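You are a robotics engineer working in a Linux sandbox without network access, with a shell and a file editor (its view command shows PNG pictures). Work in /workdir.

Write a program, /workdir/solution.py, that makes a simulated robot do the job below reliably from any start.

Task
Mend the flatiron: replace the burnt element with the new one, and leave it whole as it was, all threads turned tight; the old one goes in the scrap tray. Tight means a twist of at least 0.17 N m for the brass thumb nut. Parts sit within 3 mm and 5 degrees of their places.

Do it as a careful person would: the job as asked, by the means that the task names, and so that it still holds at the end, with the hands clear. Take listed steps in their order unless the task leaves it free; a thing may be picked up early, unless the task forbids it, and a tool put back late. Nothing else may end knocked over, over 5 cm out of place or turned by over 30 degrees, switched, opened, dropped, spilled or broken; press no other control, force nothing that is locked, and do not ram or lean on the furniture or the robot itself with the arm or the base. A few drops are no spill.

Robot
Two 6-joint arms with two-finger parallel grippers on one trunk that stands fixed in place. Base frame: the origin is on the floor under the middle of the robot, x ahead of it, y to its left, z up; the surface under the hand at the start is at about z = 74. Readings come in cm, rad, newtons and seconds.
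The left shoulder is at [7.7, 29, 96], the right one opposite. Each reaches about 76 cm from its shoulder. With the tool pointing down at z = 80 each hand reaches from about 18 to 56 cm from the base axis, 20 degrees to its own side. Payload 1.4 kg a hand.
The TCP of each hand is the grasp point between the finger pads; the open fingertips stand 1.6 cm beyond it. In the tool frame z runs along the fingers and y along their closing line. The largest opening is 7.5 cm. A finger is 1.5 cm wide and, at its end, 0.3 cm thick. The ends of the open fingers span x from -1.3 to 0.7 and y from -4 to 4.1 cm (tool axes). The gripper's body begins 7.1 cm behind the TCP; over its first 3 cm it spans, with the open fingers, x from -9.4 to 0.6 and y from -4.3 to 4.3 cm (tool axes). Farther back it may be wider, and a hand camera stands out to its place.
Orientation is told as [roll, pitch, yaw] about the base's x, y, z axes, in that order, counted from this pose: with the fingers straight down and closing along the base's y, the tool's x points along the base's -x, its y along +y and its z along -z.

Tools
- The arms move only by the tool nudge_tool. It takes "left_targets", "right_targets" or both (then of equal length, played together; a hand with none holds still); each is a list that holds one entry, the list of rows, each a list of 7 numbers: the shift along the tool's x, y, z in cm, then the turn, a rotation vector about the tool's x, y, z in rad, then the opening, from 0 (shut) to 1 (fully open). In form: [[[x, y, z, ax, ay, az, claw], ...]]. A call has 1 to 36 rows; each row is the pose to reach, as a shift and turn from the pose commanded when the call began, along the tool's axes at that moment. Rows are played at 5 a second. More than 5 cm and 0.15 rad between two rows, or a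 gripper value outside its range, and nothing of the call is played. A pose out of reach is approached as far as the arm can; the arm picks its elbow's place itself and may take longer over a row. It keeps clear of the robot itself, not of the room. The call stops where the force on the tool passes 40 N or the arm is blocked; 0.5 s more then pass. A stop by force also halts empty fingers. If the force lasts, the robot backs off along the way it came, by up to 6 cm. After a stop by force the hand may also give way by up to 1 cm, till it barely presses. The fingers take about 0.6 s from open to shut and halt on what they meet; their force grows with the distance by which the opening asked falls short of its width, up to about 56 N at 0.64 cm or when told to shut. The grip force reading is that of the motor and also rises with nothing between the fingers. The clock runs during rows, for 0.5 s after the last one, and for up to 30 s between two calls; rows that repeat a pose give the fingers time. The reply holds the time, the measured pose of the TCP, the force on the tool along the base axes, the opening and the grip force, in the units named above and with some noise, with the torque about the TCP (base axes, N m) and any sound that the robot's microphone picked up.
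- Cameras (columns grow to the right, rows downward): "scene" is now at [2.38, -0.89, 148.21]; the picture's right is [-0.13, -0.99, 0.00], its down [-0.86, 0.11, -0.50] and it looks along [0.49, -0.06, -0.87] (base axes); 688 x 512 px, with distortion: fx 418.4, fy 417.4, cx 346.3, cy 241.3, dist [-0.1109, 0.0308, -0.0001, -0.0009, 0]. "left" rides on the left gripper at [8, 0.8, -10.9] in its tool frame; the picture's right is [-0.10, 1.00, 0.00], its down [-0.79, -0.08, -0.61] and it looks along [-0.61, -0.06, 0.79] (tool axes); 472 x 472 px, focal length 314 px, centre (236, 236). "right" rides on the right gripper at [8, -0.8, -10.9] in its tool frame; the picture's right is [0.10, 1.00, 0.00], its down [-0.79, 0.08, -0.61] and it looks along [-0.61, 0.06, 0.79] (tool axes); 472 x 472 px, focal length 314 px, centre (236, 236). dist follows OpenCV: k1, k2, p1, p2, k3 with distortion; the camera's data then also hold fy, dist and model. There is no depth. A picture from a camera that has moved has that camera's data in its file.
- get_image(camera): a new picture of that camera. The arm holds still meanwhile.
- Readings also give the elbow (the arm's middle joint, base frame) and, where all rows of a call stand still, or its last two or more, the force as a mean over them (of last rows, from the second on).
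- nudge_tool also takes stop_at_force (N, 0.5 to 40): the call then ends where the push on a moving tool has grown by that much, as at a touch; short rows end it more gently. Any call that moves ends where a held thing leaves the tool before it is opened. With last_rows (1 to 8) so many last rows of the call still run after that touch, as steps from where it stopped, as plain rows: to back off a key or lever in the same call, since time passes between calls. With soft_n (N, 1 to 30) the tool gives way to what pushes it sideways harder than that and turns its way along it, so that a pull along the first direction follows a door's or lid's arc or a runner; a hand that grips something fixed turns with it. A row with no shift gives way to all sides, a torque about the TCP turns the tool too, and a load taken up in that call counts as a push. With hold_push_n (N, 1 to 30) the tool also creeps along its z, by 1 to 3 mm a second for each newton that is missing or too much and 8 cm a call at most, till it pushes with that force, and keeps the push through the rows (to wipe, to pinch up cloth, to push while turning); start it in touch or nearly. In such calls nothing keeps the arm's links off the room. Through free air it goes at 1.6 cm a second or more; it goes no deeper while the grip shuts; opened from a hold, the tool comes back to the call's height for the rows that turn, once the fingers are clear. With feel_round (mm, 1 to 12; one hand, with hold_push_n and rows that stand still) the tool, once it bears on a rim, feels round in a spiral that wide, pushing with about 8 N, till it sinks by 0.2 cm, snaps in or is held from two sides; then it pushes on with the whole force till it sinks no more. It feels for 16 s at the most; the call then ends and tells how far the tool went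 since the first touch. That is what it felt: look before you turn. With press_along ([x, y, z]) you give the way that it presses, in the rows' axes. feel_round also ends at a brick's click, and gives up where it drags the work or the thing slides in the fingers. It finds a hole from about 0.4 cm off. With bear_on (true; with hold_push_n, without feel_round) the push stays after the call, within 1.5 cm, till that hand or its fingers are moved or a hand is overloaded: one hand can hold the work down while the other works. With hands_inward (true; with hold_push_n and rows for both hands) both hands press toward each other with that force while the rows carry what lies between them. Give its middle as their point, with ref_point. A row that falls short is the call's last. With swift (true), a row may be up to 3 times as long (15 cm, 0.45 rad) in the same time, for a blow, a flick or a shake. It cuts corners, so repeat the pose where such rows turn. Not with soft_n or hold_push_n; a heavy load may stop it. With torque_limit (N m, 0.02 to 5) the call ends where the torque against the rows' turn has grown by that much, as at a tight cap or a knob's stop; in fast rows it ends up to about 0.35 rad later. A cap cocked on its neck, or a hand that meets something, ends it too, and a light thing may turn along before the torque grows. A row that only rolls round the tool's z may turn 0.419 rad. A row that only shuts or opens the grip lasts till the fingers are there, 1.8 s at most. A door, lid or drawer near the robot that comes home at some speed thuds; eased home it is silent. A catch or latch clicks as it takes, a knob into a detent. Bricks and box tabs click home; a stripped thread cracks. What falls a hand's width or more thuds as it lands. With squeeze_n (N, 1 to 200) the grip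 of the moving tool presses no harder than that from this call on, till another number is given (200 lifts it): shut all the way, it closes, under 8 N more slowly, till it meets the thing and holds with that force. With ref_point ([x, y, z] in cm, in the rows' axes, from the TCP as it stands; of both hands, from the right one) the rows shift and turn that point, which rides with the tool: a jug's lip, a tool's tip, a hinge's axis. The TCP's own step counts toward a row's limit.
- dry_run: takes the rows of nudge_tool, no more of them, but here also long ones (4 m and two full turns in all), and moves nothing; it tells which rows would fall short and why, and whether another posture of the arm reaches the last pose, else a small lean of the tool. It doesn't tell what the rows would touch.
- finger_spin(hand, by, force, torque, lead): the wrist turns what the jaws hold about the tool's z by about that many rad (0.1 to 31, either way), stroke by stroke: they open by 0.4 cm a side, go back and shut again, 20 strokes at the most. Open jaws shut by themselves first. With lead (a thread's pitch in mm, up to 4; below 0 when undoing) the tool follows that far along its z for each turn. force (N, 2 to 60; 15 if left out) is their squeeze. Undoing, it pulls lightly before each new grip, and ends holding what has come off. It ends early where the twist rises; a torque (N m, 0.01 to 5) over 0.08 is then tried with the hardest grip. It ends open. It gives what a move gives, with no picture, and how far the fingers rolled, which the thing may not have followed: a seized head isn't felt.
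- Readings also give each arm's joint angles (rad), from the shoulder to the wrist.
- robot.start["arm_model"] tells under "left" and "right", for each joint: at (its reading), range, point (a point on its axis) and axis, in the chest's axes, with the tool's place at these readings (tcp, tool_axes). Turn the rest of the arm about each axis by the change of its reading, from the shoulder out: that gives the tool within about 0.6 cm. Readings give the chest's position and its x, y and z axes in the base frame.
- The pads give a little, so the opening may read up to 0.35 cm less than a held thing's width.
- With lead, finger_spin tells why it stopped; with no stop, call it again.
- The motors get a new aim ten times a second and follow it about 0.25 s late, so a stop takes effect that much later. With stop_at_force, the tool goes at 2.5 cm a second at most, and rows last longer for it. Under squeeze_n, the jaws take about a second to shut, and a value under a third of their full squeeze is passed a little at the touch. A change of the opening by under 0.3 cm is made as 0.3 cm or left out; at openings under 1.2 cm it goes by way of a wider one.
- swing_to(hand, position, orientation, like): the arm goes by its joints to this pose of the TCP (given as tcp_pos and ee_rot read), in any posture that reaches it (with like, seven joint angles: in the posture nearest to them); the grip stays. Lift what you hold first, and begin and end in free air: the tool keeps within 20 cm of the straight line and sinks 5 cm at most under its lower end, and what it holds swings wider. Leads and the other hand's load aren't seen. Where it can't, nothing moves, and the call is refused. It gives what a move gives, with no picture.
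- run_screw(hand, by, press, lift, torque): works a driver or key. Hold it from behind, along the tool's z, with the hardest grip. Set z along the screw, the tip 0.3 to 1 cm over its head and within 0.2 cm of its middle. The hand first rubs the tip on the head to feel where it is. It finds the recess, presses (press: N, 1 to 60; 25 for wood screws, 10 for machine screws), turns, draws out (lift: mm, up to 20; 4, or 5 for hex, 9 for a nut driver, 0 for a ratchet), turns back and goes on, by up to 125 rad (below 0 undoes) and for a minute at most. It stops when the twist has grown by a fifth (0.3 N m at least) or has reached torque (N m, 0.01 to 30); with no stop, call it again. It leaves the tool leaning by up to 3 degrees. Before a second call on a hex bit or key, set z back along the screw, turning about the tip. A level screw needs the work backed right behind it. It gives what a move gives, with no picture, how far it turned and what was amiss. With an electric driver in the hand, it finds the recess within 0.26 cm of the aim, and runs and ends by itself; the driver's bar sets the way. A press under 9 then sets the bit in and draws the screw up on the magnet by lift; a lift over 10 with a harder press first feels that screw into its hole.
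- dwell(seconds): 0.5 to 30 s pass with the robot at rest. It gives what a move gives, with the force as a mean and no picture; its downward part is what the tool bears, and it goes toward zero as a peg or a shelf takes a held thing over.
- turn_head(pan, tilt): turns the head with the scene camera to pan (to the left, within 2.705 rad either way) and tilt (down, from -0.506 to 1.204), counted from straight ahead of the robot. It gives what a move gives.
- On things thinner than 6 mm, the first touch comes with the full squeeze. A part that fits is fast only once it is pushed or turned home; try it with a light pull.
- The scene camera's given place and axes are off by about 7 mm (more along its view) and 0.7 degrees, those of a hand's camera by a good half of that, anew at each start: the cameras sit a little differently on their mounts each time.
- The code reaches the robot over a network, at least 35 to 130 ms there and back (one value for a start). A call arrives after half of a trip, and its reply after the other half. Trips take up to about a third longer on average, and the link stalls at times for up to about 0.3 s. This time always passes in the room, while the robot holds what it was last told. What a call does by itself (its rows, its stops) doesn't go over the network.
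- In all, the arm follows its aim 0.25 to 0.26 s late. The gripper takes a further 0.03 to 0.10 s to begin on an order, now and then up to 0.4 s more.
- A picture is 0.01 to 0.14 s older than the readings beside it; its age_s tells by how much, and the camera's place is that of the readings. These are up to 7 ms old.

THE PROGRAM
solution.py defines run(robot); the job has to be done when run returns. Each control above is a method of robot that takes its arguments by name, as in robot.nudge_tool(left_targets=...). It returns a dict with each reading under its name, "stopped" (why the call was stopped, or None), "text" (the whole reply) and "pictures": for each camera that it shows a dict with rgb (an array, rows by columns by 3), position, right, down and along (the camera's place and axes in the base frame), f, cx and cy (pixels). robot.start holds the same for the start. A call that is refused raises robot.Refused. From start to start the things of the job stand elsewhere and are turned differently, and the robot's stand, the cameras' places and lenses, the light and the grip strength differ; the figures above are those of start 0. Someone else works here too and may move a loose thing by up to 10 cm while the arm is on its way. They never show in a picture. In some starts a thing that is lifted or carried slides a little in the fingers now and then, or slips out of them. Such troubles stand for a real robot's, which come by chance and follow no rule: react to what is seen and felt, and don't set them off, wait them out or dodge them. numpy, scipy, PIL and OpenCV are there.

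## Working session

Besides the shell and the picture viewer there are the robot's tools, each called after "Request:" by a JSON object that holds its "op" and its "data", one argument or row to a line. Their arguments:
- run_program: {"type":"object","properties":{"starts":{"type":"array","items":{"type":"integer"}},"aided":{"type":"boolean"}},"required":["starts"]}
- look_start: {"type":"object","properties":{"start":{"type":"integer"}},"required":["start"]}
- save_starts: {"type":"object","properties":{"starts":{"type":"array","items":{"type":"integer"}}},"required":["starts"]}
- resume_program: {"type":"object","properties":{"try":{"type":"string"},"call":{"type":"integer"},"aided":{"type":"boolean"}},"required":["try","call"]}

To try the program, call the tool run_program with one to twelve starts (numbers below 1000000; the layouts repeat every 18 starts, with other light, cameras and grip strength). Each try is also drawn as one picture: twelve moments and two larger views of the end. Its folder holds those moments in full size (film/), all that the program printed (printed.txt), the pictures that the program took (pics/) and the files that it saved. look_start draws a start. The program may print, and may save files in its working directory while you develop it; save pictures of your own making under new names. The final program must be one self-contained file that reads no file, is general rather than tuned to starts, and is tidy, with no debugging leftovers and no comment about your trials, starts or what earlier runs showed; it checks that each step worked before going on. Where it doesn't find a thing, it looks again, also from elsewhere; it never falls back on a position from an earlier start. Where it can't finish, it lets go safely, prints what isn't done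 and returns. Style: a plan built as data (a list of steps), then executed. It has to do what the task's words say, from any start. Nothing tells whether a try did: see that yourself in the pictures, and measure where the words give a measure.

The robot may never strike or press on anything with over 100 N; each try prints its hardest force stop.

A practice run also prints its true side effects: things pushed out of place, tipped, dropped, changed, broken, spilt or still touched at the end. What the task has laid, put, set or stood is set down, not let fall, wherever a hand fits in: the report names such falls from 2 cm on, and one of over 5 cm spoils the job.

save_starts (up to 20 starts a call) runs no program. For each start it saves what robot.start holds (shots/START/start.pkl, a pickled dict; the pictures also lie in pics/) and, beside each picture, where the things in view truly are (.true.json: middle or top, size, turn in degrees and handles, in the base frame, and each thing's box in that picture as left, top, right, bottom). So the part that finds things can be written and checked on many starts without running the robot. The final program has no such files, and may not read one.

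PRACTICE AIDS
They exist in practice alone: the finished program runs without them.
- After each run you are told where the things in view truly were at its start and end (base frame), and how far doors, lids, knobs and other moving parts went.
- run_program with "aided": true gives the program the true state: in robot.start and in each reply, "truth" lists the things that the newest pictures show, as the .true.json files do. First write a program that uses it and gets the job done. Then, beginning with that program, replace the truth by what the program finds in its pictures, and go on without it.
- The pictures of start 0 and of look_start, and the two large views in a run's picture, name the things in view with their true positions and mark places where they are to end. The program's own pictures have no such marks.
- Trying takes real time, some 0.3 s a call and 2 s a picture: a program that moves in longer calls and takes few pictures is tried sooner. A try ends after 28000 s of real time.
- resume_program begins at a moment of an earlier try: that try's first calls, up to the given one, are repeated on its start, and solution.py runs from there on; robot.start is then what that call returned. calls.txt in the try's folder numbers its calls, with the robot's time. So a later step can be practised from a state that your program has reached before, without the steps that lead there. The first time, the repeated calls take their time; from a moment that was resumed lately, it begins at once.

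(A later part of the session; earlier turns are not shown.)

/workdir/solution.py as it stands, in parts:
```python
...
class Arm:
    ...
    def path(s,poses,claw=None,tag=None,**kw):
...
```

```bash
cd /workdir; mkdir -p dev/src; cat > dev/ortho.py <<'E'
import pickle,cv2,numpy as np,sys
def ortho(r,c,yaw,z,xr=(-11.5,11.5),yr=(-6.5,6.5),s=60,gam=.6):
    xs=np.arange(xr[0],xr[1],1/s); ys=np.arange(yr[1],yr[0],-1/s); X,Y=np.meshgrid(xs,ys)
    a=np.radians(yaw); P=np.stack([c[0]+X*np.cos(a)-Y*np.sin(a),c[1]+X*np.sin(a)+Y*np.cos(a),X*0+z],-1)
    q=(P-r['tc'])@r['Rc']; uv=(q[...,:2]/q[...,2:]*313.6+235.5).astype(np.float32)
    im=cv2.remap(r['rgb'],uv[...,0],uv[...,1],cv2.INTER_CUBIC); im=(255*(im/255.)**gam).astype(np.uint8)[...,::-1].copy()
    for x in range(int(xr[0]),int(xr[1])+1):
        cv2.putText(im,str(x),(int((x-xr[0])*s)-8,12),0,.45,(0,255,255))
        for y in range(int(yr[0]),int(yr[1])+1): cv2.circle(im,(int((x-xr[0])*s),int((yr[1]-y)*s)),1,(0,200,0),-1)
    return im
if __name__=='__main__':
    R9=pickle.load(open('runs/009_start0/rec.pkl','rb')); R8=pickle.load(open('runs/008_start0/rec.pkl','rb'))
    a=ortho(R9[9],(37.95,-17.45),-91.2,75.7); b=ortho(R9[1],(37.95,-17.45),-91.2,76.8)
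    cv2.imwrite('view/m.png',np.vstack([a,b]))
E
python dev/ortho.py; python - <<'E'
import pickle
d=pickle.load(open('/workdir/runs/003_start0/rec.pkl','rb'))
d=d[1] if isinstance(d,tuple) else d
print(len(d),d[0].keys()); print([(r.get('tag'),r['arm'][0]) for r in d])
E
```

```text
20 dict_keys(['arm', 'p', 'R', 'q', 'gap', 'pic', 'truth'])
[(None, 'l'), (None, 'l'), (None, 'l'), (None, 'l'), (None, 'r'), (None, 'r'), (None, 'r'), (None, 'r'), (None, 'r'), (None, 'r'), (None, 'r'), (None, 'r'), (None, 'r'), (None, 'r'), (None, 'r'), (None, 'r'), (None, 'r'), (None, 'r'), (None, 'r'), (None, 'r')]
```

View /workdir/view/m.png

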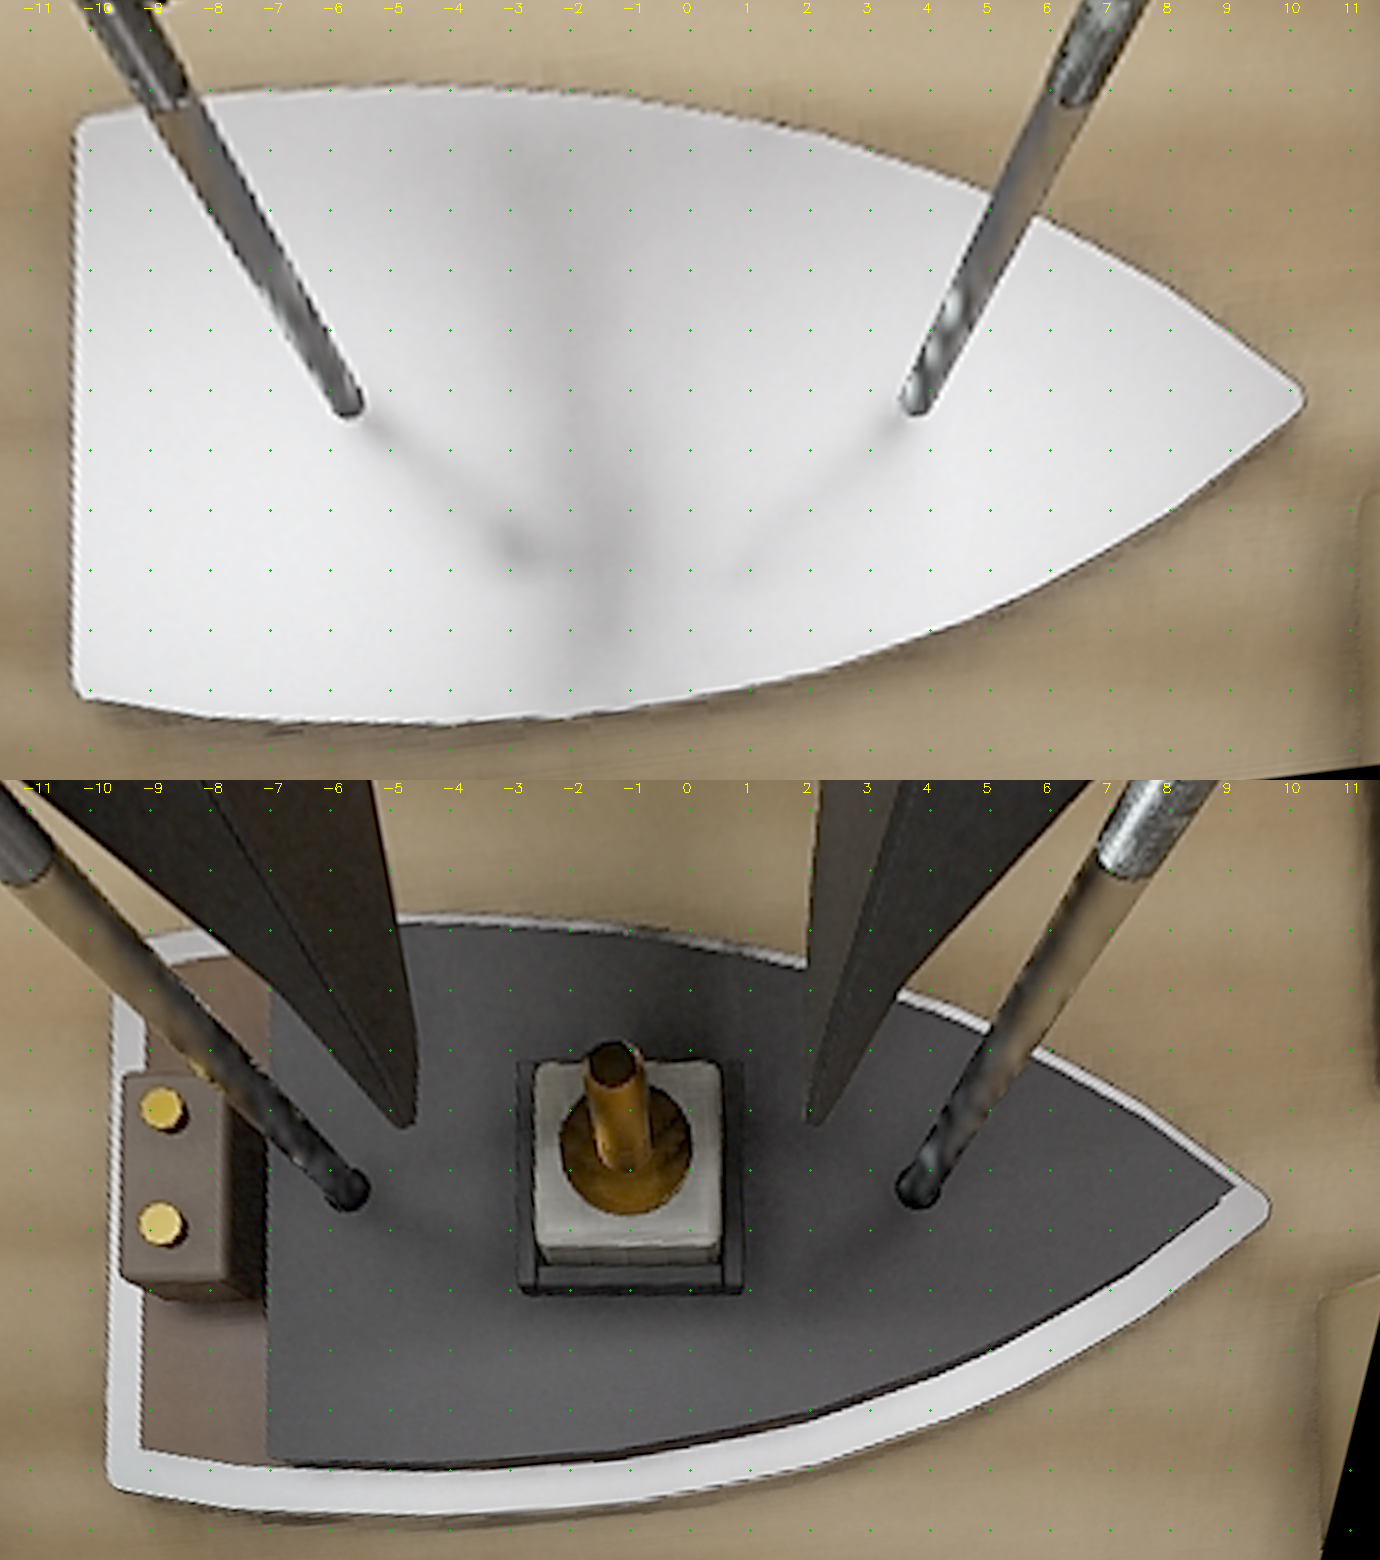

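```bash
cd /workdir
cat > dev/src/00_head.py <<'E'
"""Mend the flatiron: strip it, swap the burnt element for the new one and build it up again.

Lengths are in cm, angles in rad. A pose is a 4 x 4 matrix; a step between two poses is a shift
and a rotation vector. The frame of every part of the iron has x toward the tip and its origin
in the part's underside.
"""
import cv2
import numpy as np
from scipy.spatial.transform import Rotation


class Trouble(Exception):
    """A step did not work."""


E
cat > dev/src/10_geometry.py <<'E'
# ---------------------------------------------------------------------------------- geometry

def vec(*values):
    return np.array(values, float)


def unit(v):
    return v / (np.linalg.norm(v, axis=-1, keepdims=True) + 1e-12)


def wrap(angle):
    return (angle + np.pi) % (2 * np.pi) - np.pi


def pose(position=(0, 0, 0), turn=(0, 0, 0)):
    position, turn = np.broadcast_arrays(np.array(position, float), np.array(turn, float))
    T = np.tile(np.eye(4), position.shape[:-1] + (1, 1))
    T[..., :3, :3] = Rotation.from_rotvec(turn.reshape(-1, 3).copy()).as_matrix().reshape(turn.shape + (3,))
    T[..., :3, 3] = position
    return T


def flat(x=0., y=0., z=0., yaw=0.):
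    x, y, z, yaw = np.broadcast_arrays(x, y, z, yaw)
    return pose(np.stack([x, y, z], -1), np.stack([0 * yaw, 0 * yaw, yaw], -1))


def inverse(T):
    return np.linalg.inv(T)


def apply(T, points):
    return np.asarray(points, float) @ np.swapaxes(T[..., :3, :3], -1, -2) + T[..., None, :3, 3]


def point(T, x=0., y=0., z=0.):
    return T[..., :3, :] @ vec(x, y, z, 1)


def yaw_of(T):
    return np.arctan2(T[..., 1, 0], T[..., 0, 0])


def tilt_of(T):
    return np.arccos(np.clip(T[2, 2], -1, 1))


def level(T, z):
    """The upright pose at height z that has the place and the heading of T."""
    return flat(T[0, 3], T[1, 3], z, yaw_of(T))


def raised(T, dz):
    return flat(z=dz) @ T


def step_between(A, B):
    return np.r_[B[:3, 3] - A[:3, 3], Rotation.from_matrix(B[:3, :3] @ A[:3, :3].T).as_rotvec()]


def stepped(T, step):
    """T shifted along the base axes and turned about its own origin."""
    result = pose(turn=step[3:]) @ T
    result[:3, 3] = T[:3, 3] + step[:3]
    return result


def apart(A, B):
    return np.linalg.norm(A[..., :2, 3] - B[..., :2, 3], axis=-1)


def downward(x, y, z, yaw=0., pitch=0., roll=0.):
    """A tool pose with the fingers down; at zero yaw the hand's camera is on the -x side."""
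    return flat(x, y, z, yaw) @ pose(turn=(0, pitch, 0)) @ pose(turn=(roll, 0, 0)) @ np.diag([-1., 1, -1, 1])


E
cat > dev/src/20_shapes.py <<'E'
# ------------------------------------------------------------------------------------ shapes

def disc(x, y, radius):
    angles = np.arange(20) * np.pi / 10
    return np.c_[x + radius * np.cos(angles), y + radius * np.sin(angles)]


def slab(x, y, length, width, corner=0.):
    """A rectangle with rounded corners."""
    arc = np.linspace(0, np.pi / 2, 6) if corner else vec(0)
    return np.vstack([
        vec(x + sx * (length / 2 - corner), y + sy * (width / 2 - corner))
        + corner * np.c_[np.cos(arc + k * np.pi / 2), np.sin(arc + k * np.pi / 2)]
        for k, (sx, sy) in enumerate([(1, 1), (-1, 1), (-1, -1), (1, -1)])])


def boat(stations, half_widths):
    side = np.c_[stations, half_widths]
    return np.vstack([side * [1, -1], side[::-1]])


class Prism:
    """A convex upright prism; without height it is a mark or the mouth of a hole.

    Its `edges` are those that show in a picture: the far and the near rim of the top,
    the foot, and the upright sides. `shade` is the look of its top.
    """

    def __init__(self, outline, bottom, top, edges="far near foot sides", shade=None):
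        self.outline, self.bottom, self.top, self.edges, self.shade = outline, bottom, top, edges, shade
        sides = np.roll(outline, -1, 0) - outline
        lengths = np.linalg.norm(sides, axis=1)
        self.normals = unit(sides)[:, ::-1] * [1, -1]
        self.limits = (self.normals * outline).sum(1)
        count = int(np.clip(lengths.sum() / 0.35, 14, 200))
        along = (np.arange(count) + 0.5) * lengths.sum() / count
        self.side = np.searchsorted(np.cumsum(lengths), along)
        self.tangents = np.c_[unit(sides)[self.side], np.zeros(count)]
        rest = along - (np.cumsum(lengths) - lengths)[self.side]
        self.rim = outline[self.side] + rest[:, None] * self.tangents[:, :2]

    def outside(self, points):
        """How far points lie outside the outline."""
        return (points[..., :2] @ self.normals.T - self.limits).max(-1)

    def contour(self, eye):
        """Points of the edges that face an eye or stand out against the background, with tangents."""
        ahead = self.normals @ eye[:2] - self.limits
        height = self.top - self.bottom
        rim = np.c_[self.rim, np.full(len(self.rim), self.top)]
        wall = ahead[self.side] * height / ((eye - rim) ** 2).sum(1)
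        top = np.where(wall > 0, "near" in self.edges, "far" in self.edges)
        foot = (wall > 0.008) & ("foot" in self.edges)
        points, tangents = [rim[top], rim[foot] - [0, 0, height]], [self.tangents[top], self.tangents[foot]]
        if "sides" in self.edges:
            heights = np.arange(self.bottom + 0.2, self.top - 0.1, 0.3)
            for corner in self.outline[(ahead > 0) != np.roll(ahead > 0, 1)]:
                points.append(np.c_[np.tile(corner, (len(heights), 1)), heights])
                tangents.append(np.tile([0., 0, 1], (len(heights), 1)))
        return np.vstack(points), np.vstack(tangents)

    def hides(self, points, eye):
        normals = np.vstack([np.c_[self.normals, np.zeros(len(self.normals))], [0, 0, 1], [0, 0, -1]])
        room = np.r_[self.limits, self.top, -self.bottom] - 0.02 - points @ normals.T
        rate = (eye - points) @ normals.T + 1e-9
        enter = np.where(rate < 0, room / rate, 0).max(1)
        return enter < np.where(rate > 0, room / rate, 1).min(1)

    def shifted(self, x=0., z=0.):
        return Prism(self.outline + [x, 0], self.bottom + z, self.top + z, self.edges, self.shade)


def hidden(shape, points, eye):
    return np.any([prism.hides(points, eye) for prism in shape], axis=0)


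def contour(shape, eye):
    """The edge points of a list of prisms that an eye can see, their tangents and their prisms."""
    pieces = [prism.contour(eye) for prism in shape]
    points, tangents = (np.vstack(column) for column in zip(*pieces))
    owners = np.repeat(np.arange(len(shape)), [len(piece[0]) for piece in pieces])
    seen = ~hidden(shape, points, eye)
    return points[seen], tangents[seen], owners[seen]


E
cat > dev/build.sh <<'E'
#!/bin/sh
cd /workdir; cat dev/src/[0-9]*.py > dev/sol.py
E
chmod +x dev/build.sh
python - <<'E'
import pickle,cv2,numpy as np,sys
sys.path.insert(0,'dev')
from ortho import ortho
R9=pickle.load(open('runs/009_start0/rec.pkl','rb')); R8=pickle.load(open('runs/008_start0/rec.pkl','rb'))
a=ortho(R8[12],(37.95,-17.45),-91.2,80.3,yr=(-5,5)); b=ortho(R8[5],(27.1,-20.9),-91.2,80.1,yr=(-3,3))
c=ortho(R8[9],(37.95,-17.45),-91.2,79.3,yr=(-6,6))
cv2.imwrite('view/m.png',np.vstack([a,b,c]))
d=pickle.load(open('/workdir/runs/003_start0/rec.pkl','rb'))
d=d[1] if isinstance(d,tuple) else d
ims=[r['pic']['rgb'][::-1,::-1,::-1] for r in d[4:]]
cv2.imwrite('view/m2.png',np.vstack([np.hstack([i[100:] for i in ims[k:k+4]]) for k in range(0,16,4)]))
E
```

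```text
(no output)
```

View /workdir/view/m.png

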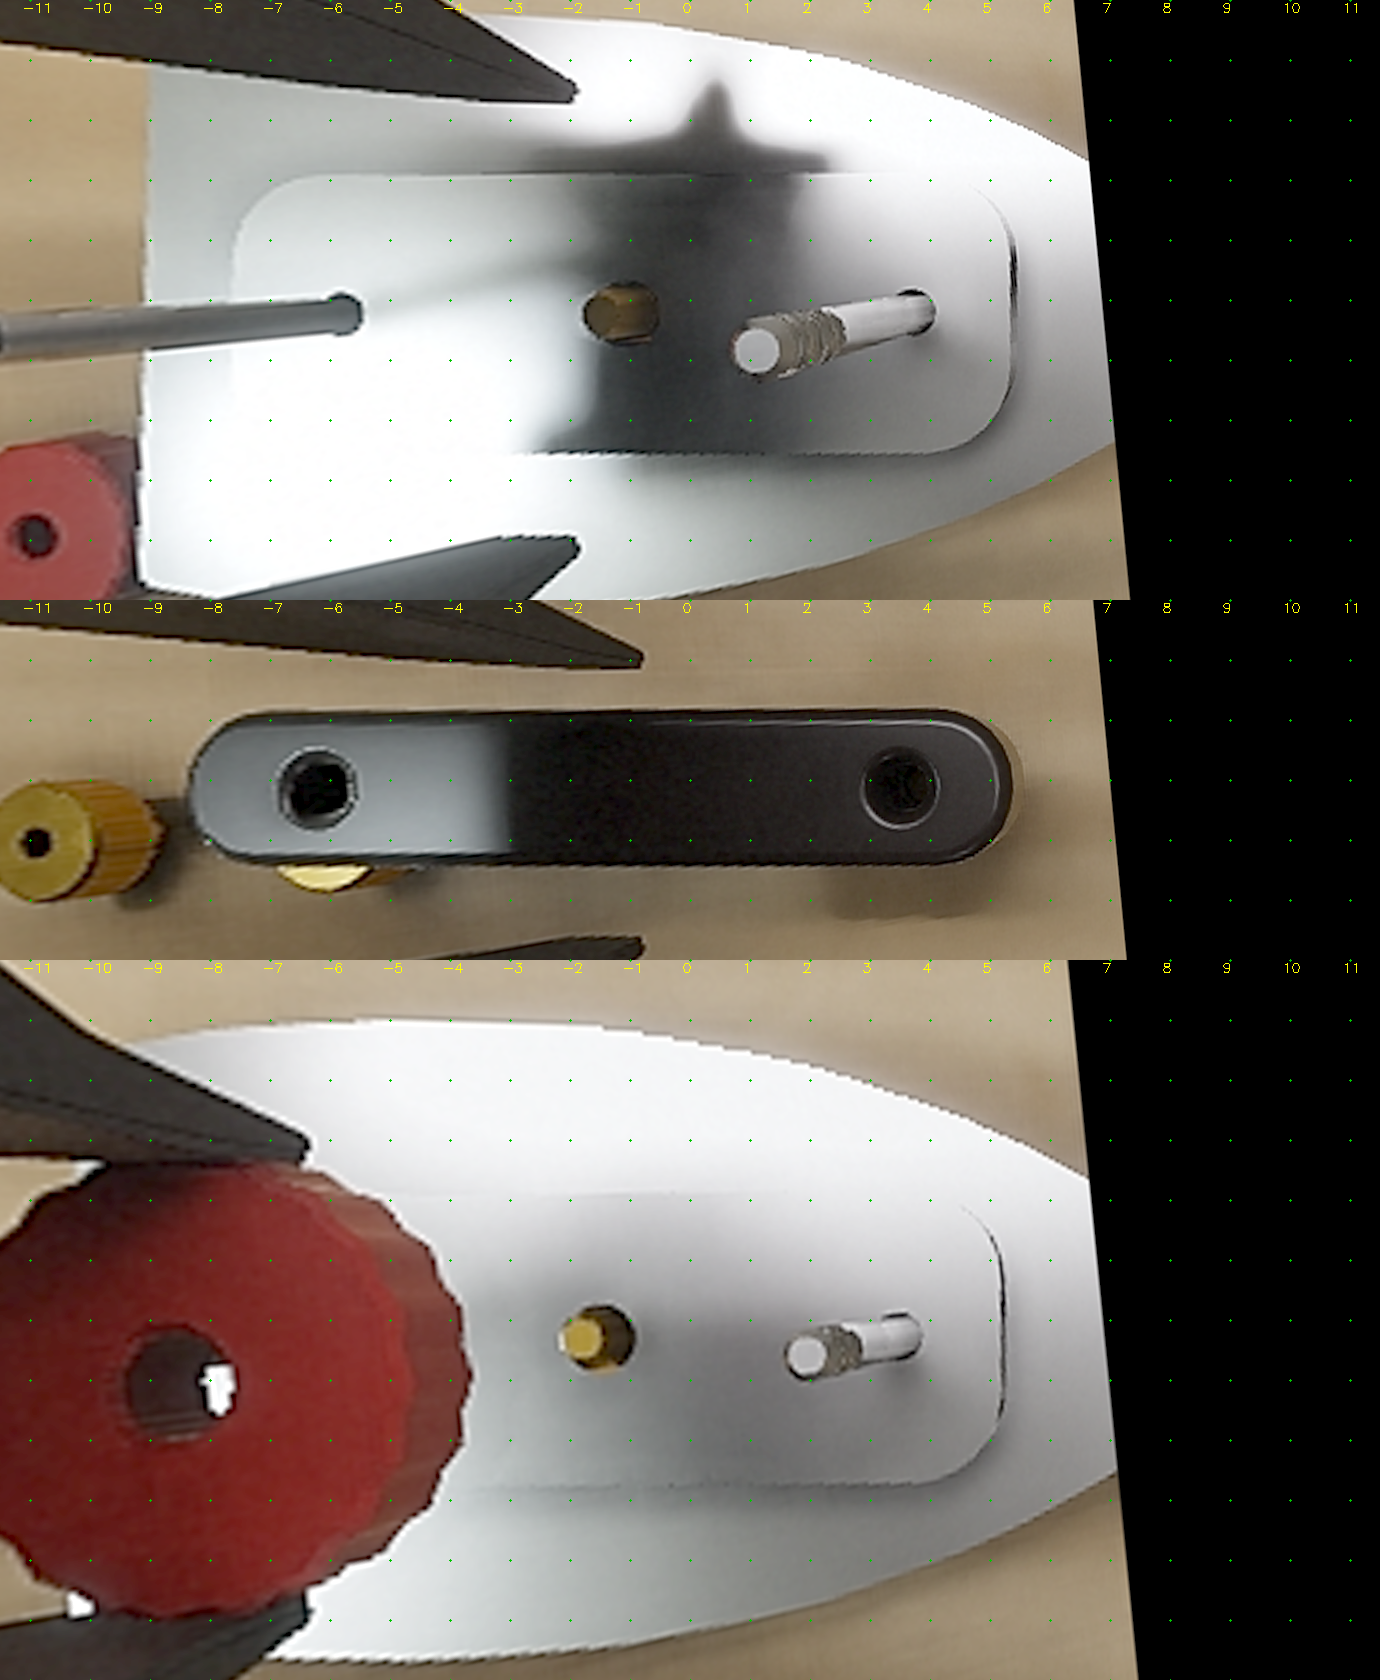

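View /workdir/view/m2.png

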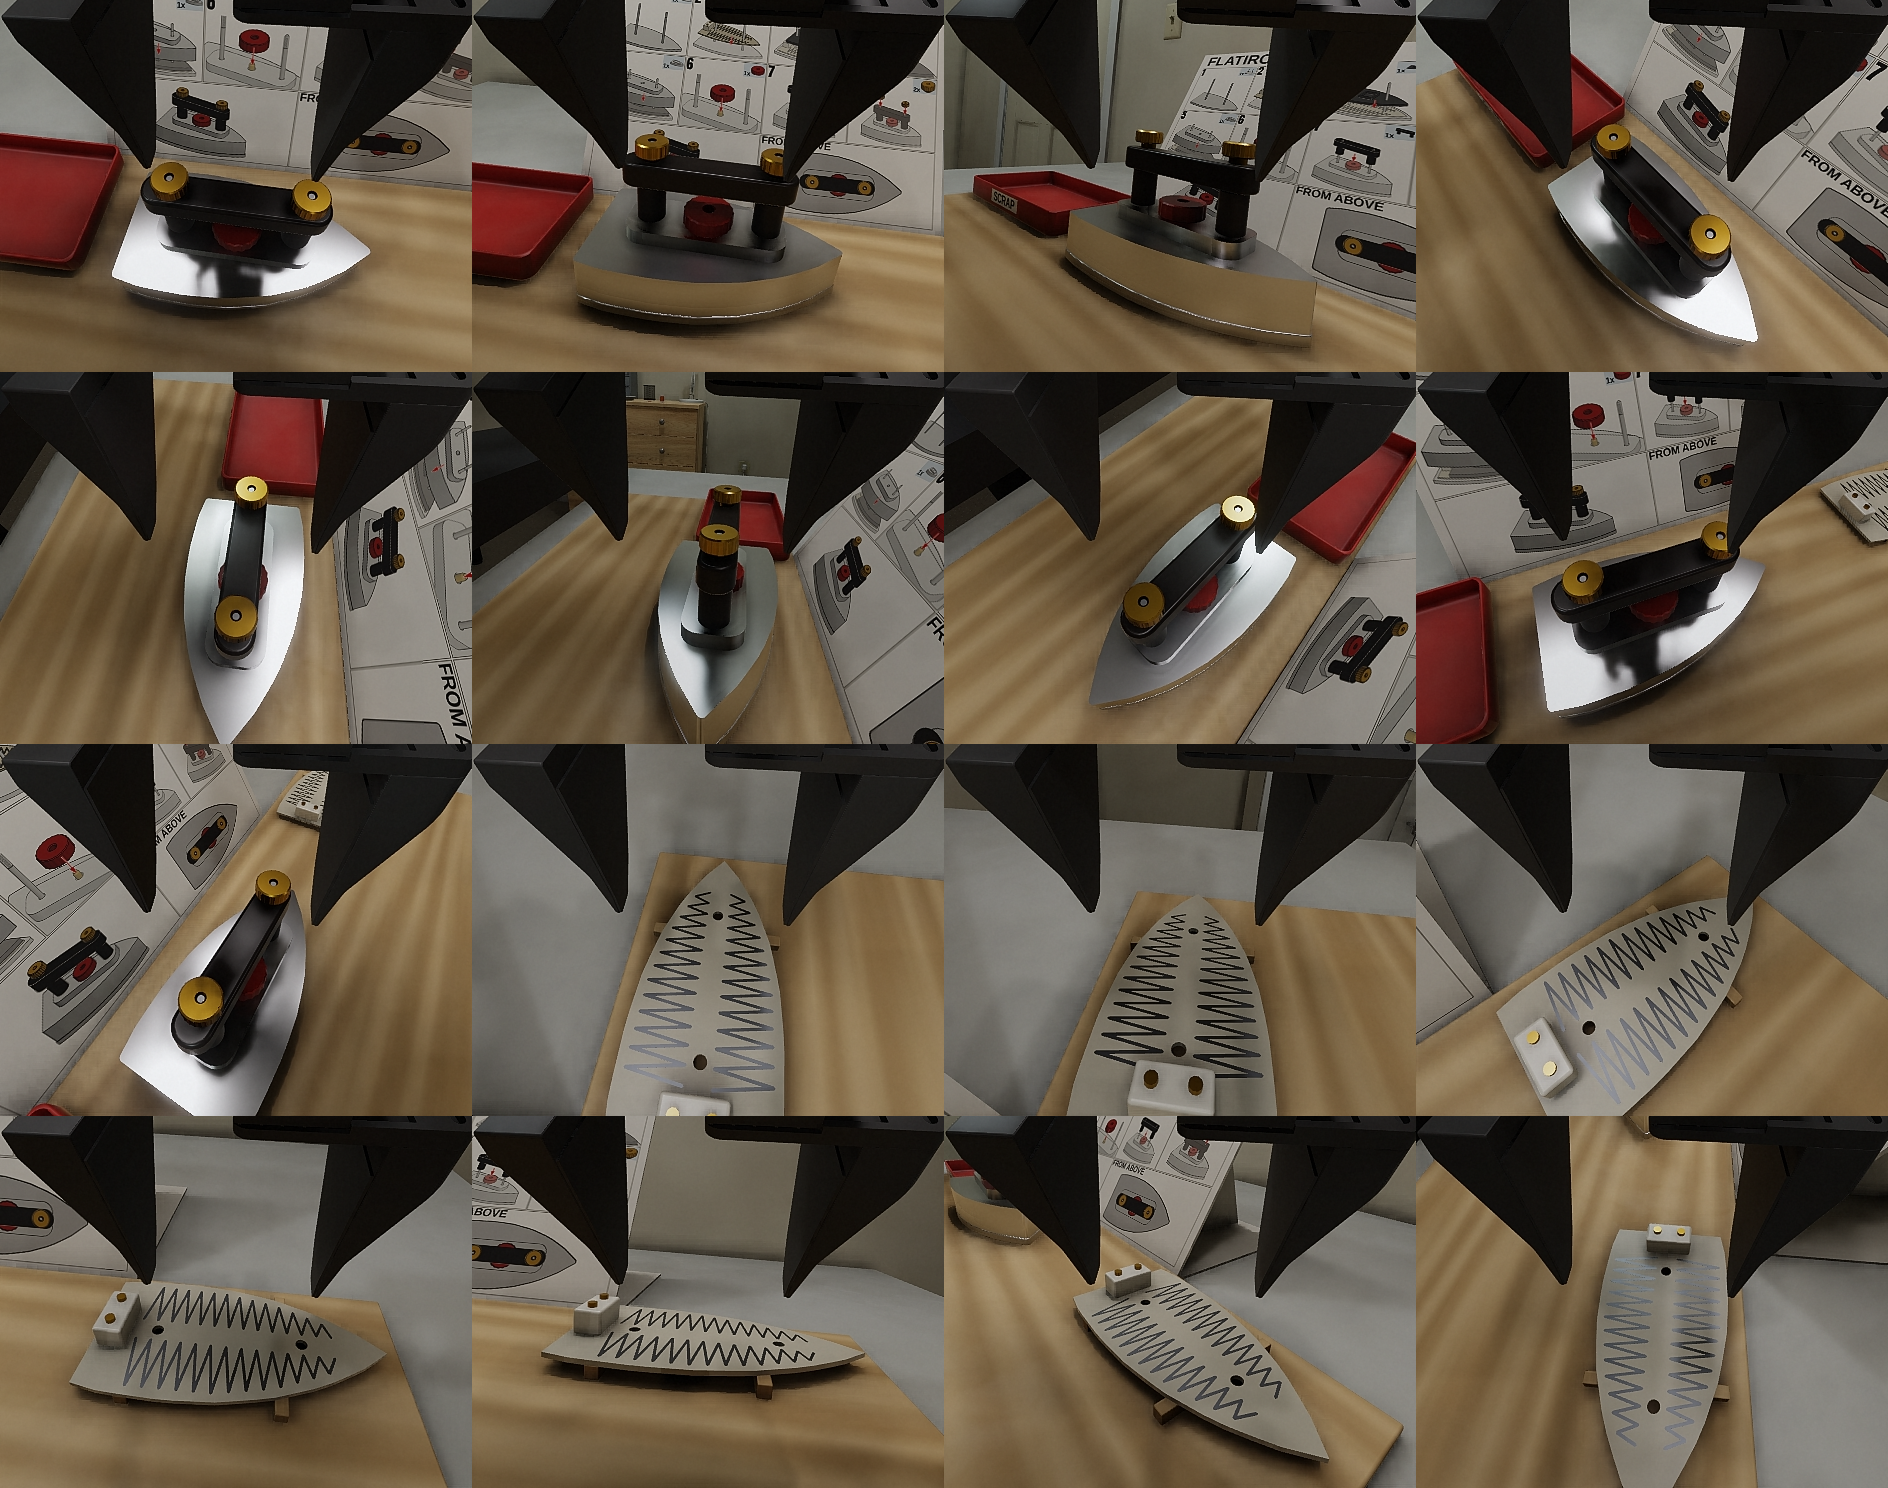

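```bash
cd /workdir; cat > dev/src/30_vision.py <<'E'
# ------------------------------------------------------------------------------------ vision

class Picture:
    """A camera's picture with the camera's pose; `free` marks what the gripper doesn't hide."""

    def __init__(self, data, eye=None):
        self.rgb = cv2.GaussianBlur(np.asarray(data["rgb"], np.float32), (0, 0), 0.6)
        self.focal = vec(data["f"], data.get("fy", data["f"]))
        self.centre = vec(data["cx"], data["cy"]) - 0.5
        self.dist = data.get("dist", np.zeros(5))
        self.eye = self.given_pose(data) if eye is None else eye
        self.free = np.pad(np.ones(np.array(self.rgb.shape[:2]) - 6, np.uint8), 3)

    @staticmethod
    def given_pose(data):
        axes = np.array([data["right"], data["down"], data["along"]]).T
        return pose(data["position"], Rotation.from_matrix(axes).as_rotvec())

    def project(self, points):
        local = (points - self.eye[:3, 3]) @ self.eye[:3, :3]
        x, y = np.moveaxis(local[..., :2] / np.maximum(local[..., 2:], 0.5), -1, 0)
        k1, k2, p1, p2, k3 = self.dist
        r2 = np.minimum(x * x + y * y, 2)
        radial = 1 + r2 * (k1 + r2 * (k2 + r2 * k3))
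        bent = [x * radial + 2 * p1 * x * y + p2 * (r2 + 2 * x * x),
                y * radial + 2 * p2 * x * y + p1 * (r2 + 2 * y * y)]
        return np.stack(bent, -1) * self.focal + self.centre

    def blank(self, points):
        """Leave out the part of the picture that the hull of these points covers."""
        hull = cv2.convexHull(self.project(points).round().astype(np.int32))
        cv2.fillConvexPoly(self.free, hull, 0)
        cv2.polylines(self.free, [hull], True, 0, 5)

    def sample(self, pixels, image=None):
        grid = np.array(pixels, np.float32, ndmin=3)
        values = cv2.remap(self.rgb if image is None else image, grid, None, cv2.INTER_LINEAR,
                           borderMode=cv2.BORDER_REPLICATE)
        return values if np.ndim(pixels) == 3 else values[0]

    def shows(self, points):
        return self.sample(self.project(points), self.free) > 0

    def nearest_edges(self, points, tangents, reach):
        """Seek an edge across each tangent: its pixel, its normal and its clearness from 0 to 1."""
        pixels = self.project(points)
        along = unit(self.project(points + 0.01 * tangents) - pixels)
        across = along[:, ::-1] * [1, -1]
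        offsets = np.arange(-np.ceil(reach) - 1.5, np.ceil(reach) + 1.6, 0.5)
        line = pixels[:, None] + offsets[:, None] * across[:, None]
        colour = sum(self.sample(line + k * along[:, None]) for k in (-1, 0, 1)) / 3
        slope = np.linalg.norm(colour[:, 2:] - colour[:, :-2], axis=2)
        contrast = (slope / (colour[:, 1:-1].mean(2) + 40))[:, 1:-1]
        before, here, after = slope[:, :-2], slope[:, 1:-1], slope[:, 2:]
        offsets = offsets[2:-2]
        merit = ((here >= before) & (here > after)) * contrast / (contrast + 0.3)
        best = np.arange(len(points)), np.argmax(merit * np.exp(-(offsets / reach) ** 2), axis=1)
        finer = 0.25 * (after - before)[best] / np.maximum((2 * here - before - after)[best], 1e-6)
        clear = (merit[best] > 0) * np.clip((contrast[best] - 0.025) / 0.06, 0, 1)
        return pixels + (offsets[best[1]] + np.clip(finer, -0.5, 0.5))[:, None] * across, across, clear


def fit(shape, guess, pictures, spread, reaches=(6, 4, 3, 2, 2, 1.5), start=None):
    """Draw a shape onto the edges in pictures; `spread` is how far each freedom may be off the guess.

    Gives the pose, the share of the edge points in view that lie on an edge, and their number.
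    """
    T = guess if start is None else start
    prior = 1 / np.array(spread, float) ** 2
    for reach in reaches:
        slopes, misses, clear = [], [], []
        for picture in pictures:
            points, tangents, _ = contour(shape, point(inverse(T) @ picture.eye))
            shown = picture.shows(apply(T, points))
            if shown.any():
                points, tangents = points[shown], tangents[shown]
                edges, across, clearness = picture.nearest_edges(apply(T, points), tangents @ T[:3, :3].T, reach)
                moved = picture.project(apply(T @ pose(*np.split(1e-4 * np.eye(7, 6), 2, axis=1)), points))
                miss = ((edges - moved) * across).sum(-1)
                slopes.append((miss[6] - miss[:6]).T / 1e-4)
                misses.append(miss[6])
                clear.append(clearness)
        if not misses:
            return T, 0., 0
        J, miss, clear = np.vstack(slopes), np.concatenate(misses), np.concatenate(clear)
        off, step = step_between(np.eye(4), inverse(guess) @ T), np.zeros(6)
        for scale in (0.6, 0.4, 0.3):
            weight = clear / (1 + ((miss - J @ step) / (scale * reach)) ** 2)
            step = np.linalg.solve(J.T * weight @ J + np.diag(prior), J.T @ (weight * miss) - prior * off)
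        T = T @ pose(step[:3], step[3:])
    return T, np.mean(clear * (np.abs(miss - J @ step) < 1.2)), len(miss)


E
cat > dev/fingers.py <<'E'
import sys,pickle,glob,numpy as np,cv2
sys.path.insert(0,'dev')
from sol import *
from scipy.optimize import least_squares
np.set_printoptions(precision=3,suppress=True,linewidth=200)
def nominal(d,n): return inverse(downward(*d[n+'_tcp_pos'],*d[n+'_ee_rot'][::-1]))@Picture.given_pose(d['pictures'][n])
S=[pickle.load(open(f,'rb')) for f in sorted(glob.glob('shots/*/start.pkl'),key=lambda f:int(f.split('/')[1]))]
NOM={}
for n in('left','right'):
    M=np.array([step_between(nominal(S[0],n),nominal(d,n)) for d in S]); NOM[n]=stepped(nominal(S[0],n),M.mean(0))
    if __name__=='__main__': print(n,NOM[n],M.std(0))
def data(rgb): return dict(rgb=rgb,f=313.6,cx=236,cy=236)
if __name__=='__main__':
    r=pickle.load(open('runs/008_start0/rec.pkl','rb'))[11]
    M=NOM['right']; P=Picture(data(r['rgb']),stepped(M,vec(-0.1012,-0.21281,-0.26872,-0.00298,0.00456,0.00325)))
    s=3; im=cv2.resize((255*(r['rgb']/255.)**.5).astype(np.uint8),None,fx=s,fy=s)[...,::-1].copy()
    for sg in(-1,1):
        for x in range(-6,3):
            for z in (1.6,0,-1,-2,-3,-4,-5,-6,-7):
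                u=(P.project(vec(x,sg*r['gap']/2,z))+.5)*s; cv2.circle(im,tuple(u.astype(int)),2,(0,255,0) if x else (0,0,255),-1)
    cv2.imwrite('view/m.png',im[450:]); print(r['gap'])
E
dev/build.sh; python dev/fingers.py
```

```text
left [[ -0.098  -0.787  -0.609   7.997]
 [  0.995  -0.077  -0.06    0.793]
 [  0.     -0.612   0.791 -10.901]
 [  0.      0.      0.      1.   ]] [0.038 0.036 0.017 0.001 0.001 0.001]
right [[  0.097  -0.787  -0.609   8.031]
 [  0.995   0.077   0.059  -0.804]
 [  0.     -0.612   0.791 -10.969]
 [  0.      0.      0.      1.   ]] [0.072 0.056 0.013 0.001 0.001 0.001]
5.62
```

View /workdir/view/m.png

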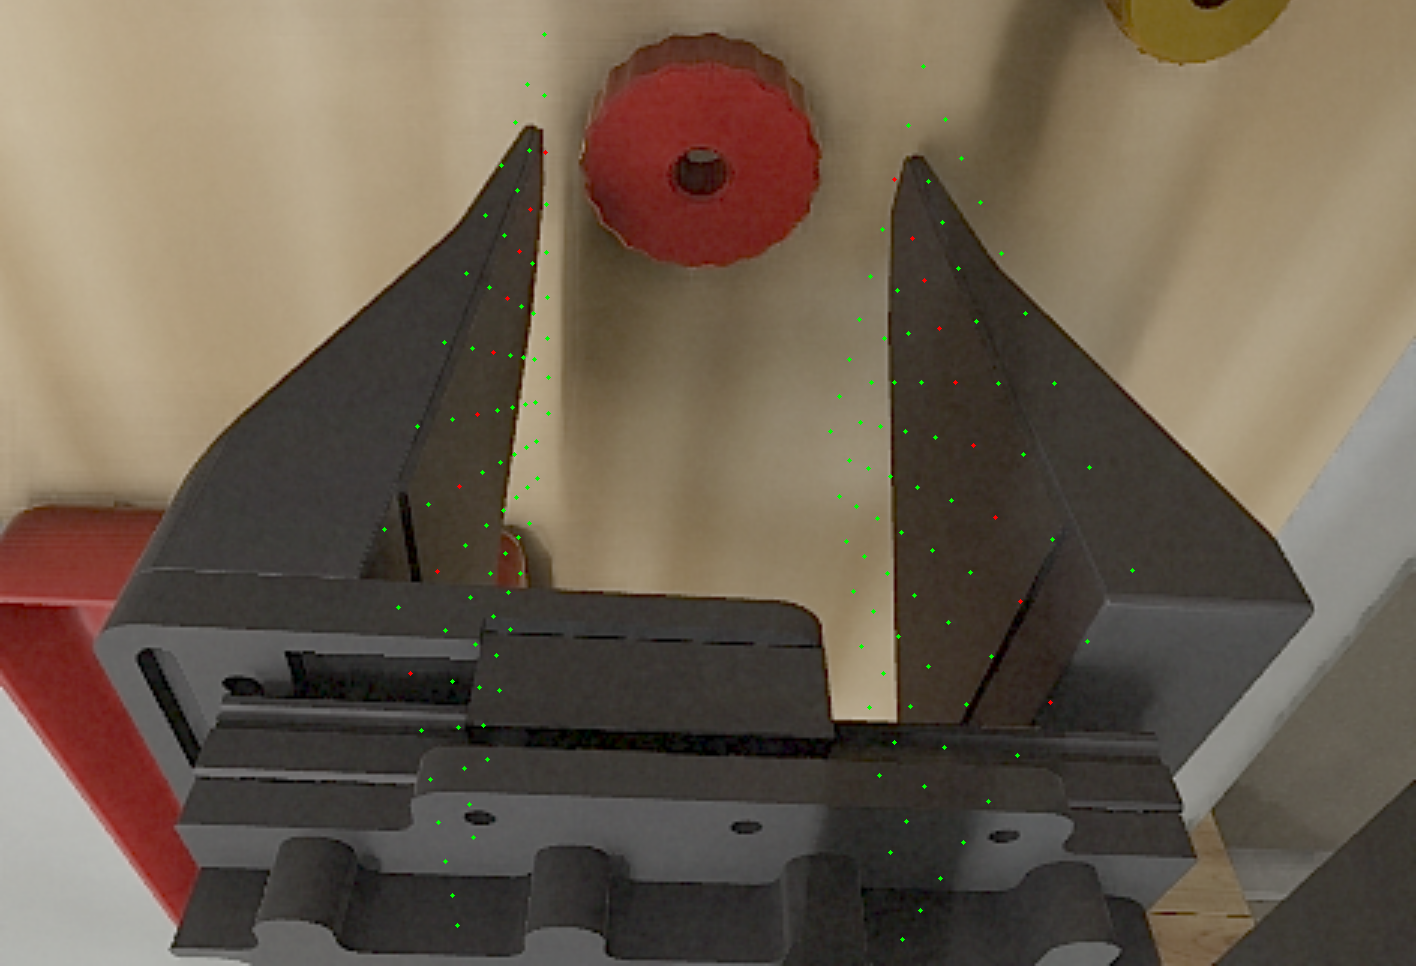

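```bash
cd /workdir; cat > dev/fingers2.py <<'E'
from fingers import *
recs=[r for run in('008','009','010','013') for r in pickle.load(open(f'runs/{run}_start0/rec.pkl','rb')) if r['arm']=='right']
class Wire:
    def __init__(s,V):
        s.P=[];s.T=[];s.seg=[]
        for k,(a,b) in enumerate(zip(V,V[1:])):
            n=max(3,int(np.linalg.norm(b-a)/.2))
            for t in np.linspace(.15,.85,n) if n==3 else np.linspace(.06,.94,n): s.P.append(a+(b-a)*t); s.T.append(unit(b-a)); s.seg.append(k)
        s.P=np.array(s.P);s.T=np.array(s.T);s.seg=np.array(s.seg)
    def contour(s,eye): return s.P,s.T
    def hides(s,p,e): return np.zeros(len(p),bool)
def side(V,gap,sg): return (V+[0,gap/2,0])*[1,sg,1]
V=np.array([(1.3,2.3,-3.5),(.6,.65,-.4),(.45,.25,1.55),(.45,0,1.6),(-.5,0,1.6),(-1.3,0,-.5),(-2.2,0,-3)])
M0=stepped(NOM['right'],vec(-0.1012,-0.21281,-0.26872,-0.00298,0.00456,0.00325))
# manual init from corner pixels (left finger, right finger) in picture 008/11
px=np.array([[(230,425),(1250,520)],[(455,235),(1000,270)],[(526,128),(922,157)],[(541,128),(905,160)],[(543,200),(891,215)],[(532,330),(890,340)],[(505,510),(893,540)]],float); px=(px+[0,450])/3-.5
P0=Picture(data(recs[11]['rgb']),M0)
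def r0(x):
    P0.eye=stepped(M0,vec(0,x[-1],0,0,0,0)); W=x[:-1].reshape(-1,3)
    return np.r_[(np.stack([P0.project(side(W,5.62,s)) for s in(-1,1)],1)-px).ravel()/2,(W-V).ravel()/.5,W[3:,1]/.01,(W[2:5,2]-1.6)/.02]
x=least_squares(r0,np.r_[V.ravel(),0]).x; V=x[:-1].reshape(-1,3); M0=stepped(M0,vec(0,x[-1],0,0,0,0)); print(V,x[-1])
pics=[(Picture(data(r['rgb']),M0),r['gap'],1) for r in recs]
mounts=[]
for d in S:
    for n in('left','right'):
        P=Picture(d['pictures'][n],NOM[n]); g=d[n+'_finger_gap']
        T,q,c=fit([Wire(side(V,g,s)) for s in(-1,1)],np.eye(4),[P],[.3]*3+[.005]*3,(20,15,10,6,4,3,2))
        pics.append((P,g,len(mounts))); mounts.append((n,step_between(NOM[n],inverse(T)@NOM[n])))
names=[m[0] for m in mounts]; Y=np.array([m[1] for m in mounts]); V0=V.copy()
for reach in(5,3,2):
    obs=[]
    for P,g,m in pics:
        P.eye=stepped(NOM[names[m]],Y[m])
        for sg in(-1,1):
            w=Wire(side(V,g,sg)); e,a,c=P.nearest_edges(w.P,w.T,reach); ok=(c>.99)&((w.seg<2)|(g>1)); obs.append((P,g,m,sg,e[ok],w.seg[ok]))
    def res(x,raw=False):
        W=x[:V.size].reshape(-1,3); Z=x[V.size:].reshape(-1,6); out=[]; E=[stepped(NOM[n],z) for n,z in zip(names,Z)]
        for P,g,m,sg,e,seg in obs:
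            P.eye=E[m]; u=P.project(side(W,g,sg)); t=unit(np.diff(u,axis=0))[seg]; d=e-u[seg]; out.append(d[:,0]*t[:,1]-d[:,1]*t[:,0])
        out=np.concatenate(out)
        if raw: return out
        return np.r_[out/np.sqrt(1+np.abs(out)/.4)/.5,(Z/([.25]*3+[.005]*3)).ravel(),(W-V0).ravel()/.5,W[3:,1]/.02,(W[3:5,2]-1.6)/.05]
    x=least_squares(res,np.r_[V.ravel(),Y.ravel()],max_nfev=6,x_scale='jac').x; V=x[:V.size].reshape(-1,3); Y=x[V.size:].reshape(-1,6)
    o=res(x,True); seg=np.concatenate([b[5] for b in obs]); print([np.median(np.abs(o[seg==k])).round(2) for k in range(6)])
print(V); print('mean',Y[::2].mean(0),Y[1::2].mean(0),'sd',Y.std(0)); print(Y[[0,1,4,5]])
for f in('0','2'):
    c=pickle.load(open(f'dev/cal_004_start{f}.pkl','rb')); print([np.r_[c[n][9:12],c[n][6:9]] for n in('left','right')])
pickle.dump((V,Y),open('dev/fingers.pkl','wb'))
E
time python dev/fingers2.py
```

```text
[[ 1.034  2.015 -5.447]
 [ 0.237  0.928 -0.985]
 [ 0.435  0.318  1.6  ]
 [ 0.418  0.002  1.599]
 [-0.787  0.001  1.599]
 [-1.832 -0.001 -0.391]
 [-3.183 -0.001 -2.918]] -0.04726959463723943
[np.float64(0.16), np.float64(0.14), np.float64(0.22), np.float64(0.19), np.float64(0.18), np.float64(0.15)]
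[np.float64(0.16), np.float64(0.12), np.float64(0.17), np.float64(0.14), np.float64(0.16), np.float64(0.13)]
[np.float64(0.16), np.float64(0.13), np.float64(0.13), np.float64(0.13), np.float64(0.15), np.float64(0.12)]
[[ 0.843  2.246 -5.365]
 [ 0.719  0.691 -1.319]
 [ 0.65   0.241  1.498]
 [ 0.558 -0.005  1.526]
 [-0.518  0.009  1.577]
 [-1.67  -0.014  0.16 ]
 [-2.834  0.059 -1.162]]
mean [ 0.048 -0.005 -0.059 -0.001 -0.     0.   ] [-0.067  0.036  0.167  0.     0.001  0.001] sd [0.282 0.244 0.403 0.003 0.004 0.003]
[[ 0.239 -0.248 -0.275  0.002  0.006 -0.003]
 [-0.14  -0.123 -0.093  0.     0.006  0.009]
 [ 0.129  0.141 -0.284  0.002 -0.    -0.   ]
 [-0.268 -0.024  0.236 -0.     0.     0.002]]
[array([ 0.269, -0.182, -0.21 ,  0.002,  0.005,  0.   ]), array([-0.101, -0.213, -0.269, -0.003,  0.005,  0.003])]
[array([ 0.052,  0.135, -0.419,  0.006,  0.002, -0.004]), array([-0.248, -0.042,  0.245,  0.   , -0.   ,  0.   ])]
real	0m50.350s
user	0m54.350s
sys	0m0.967s
```

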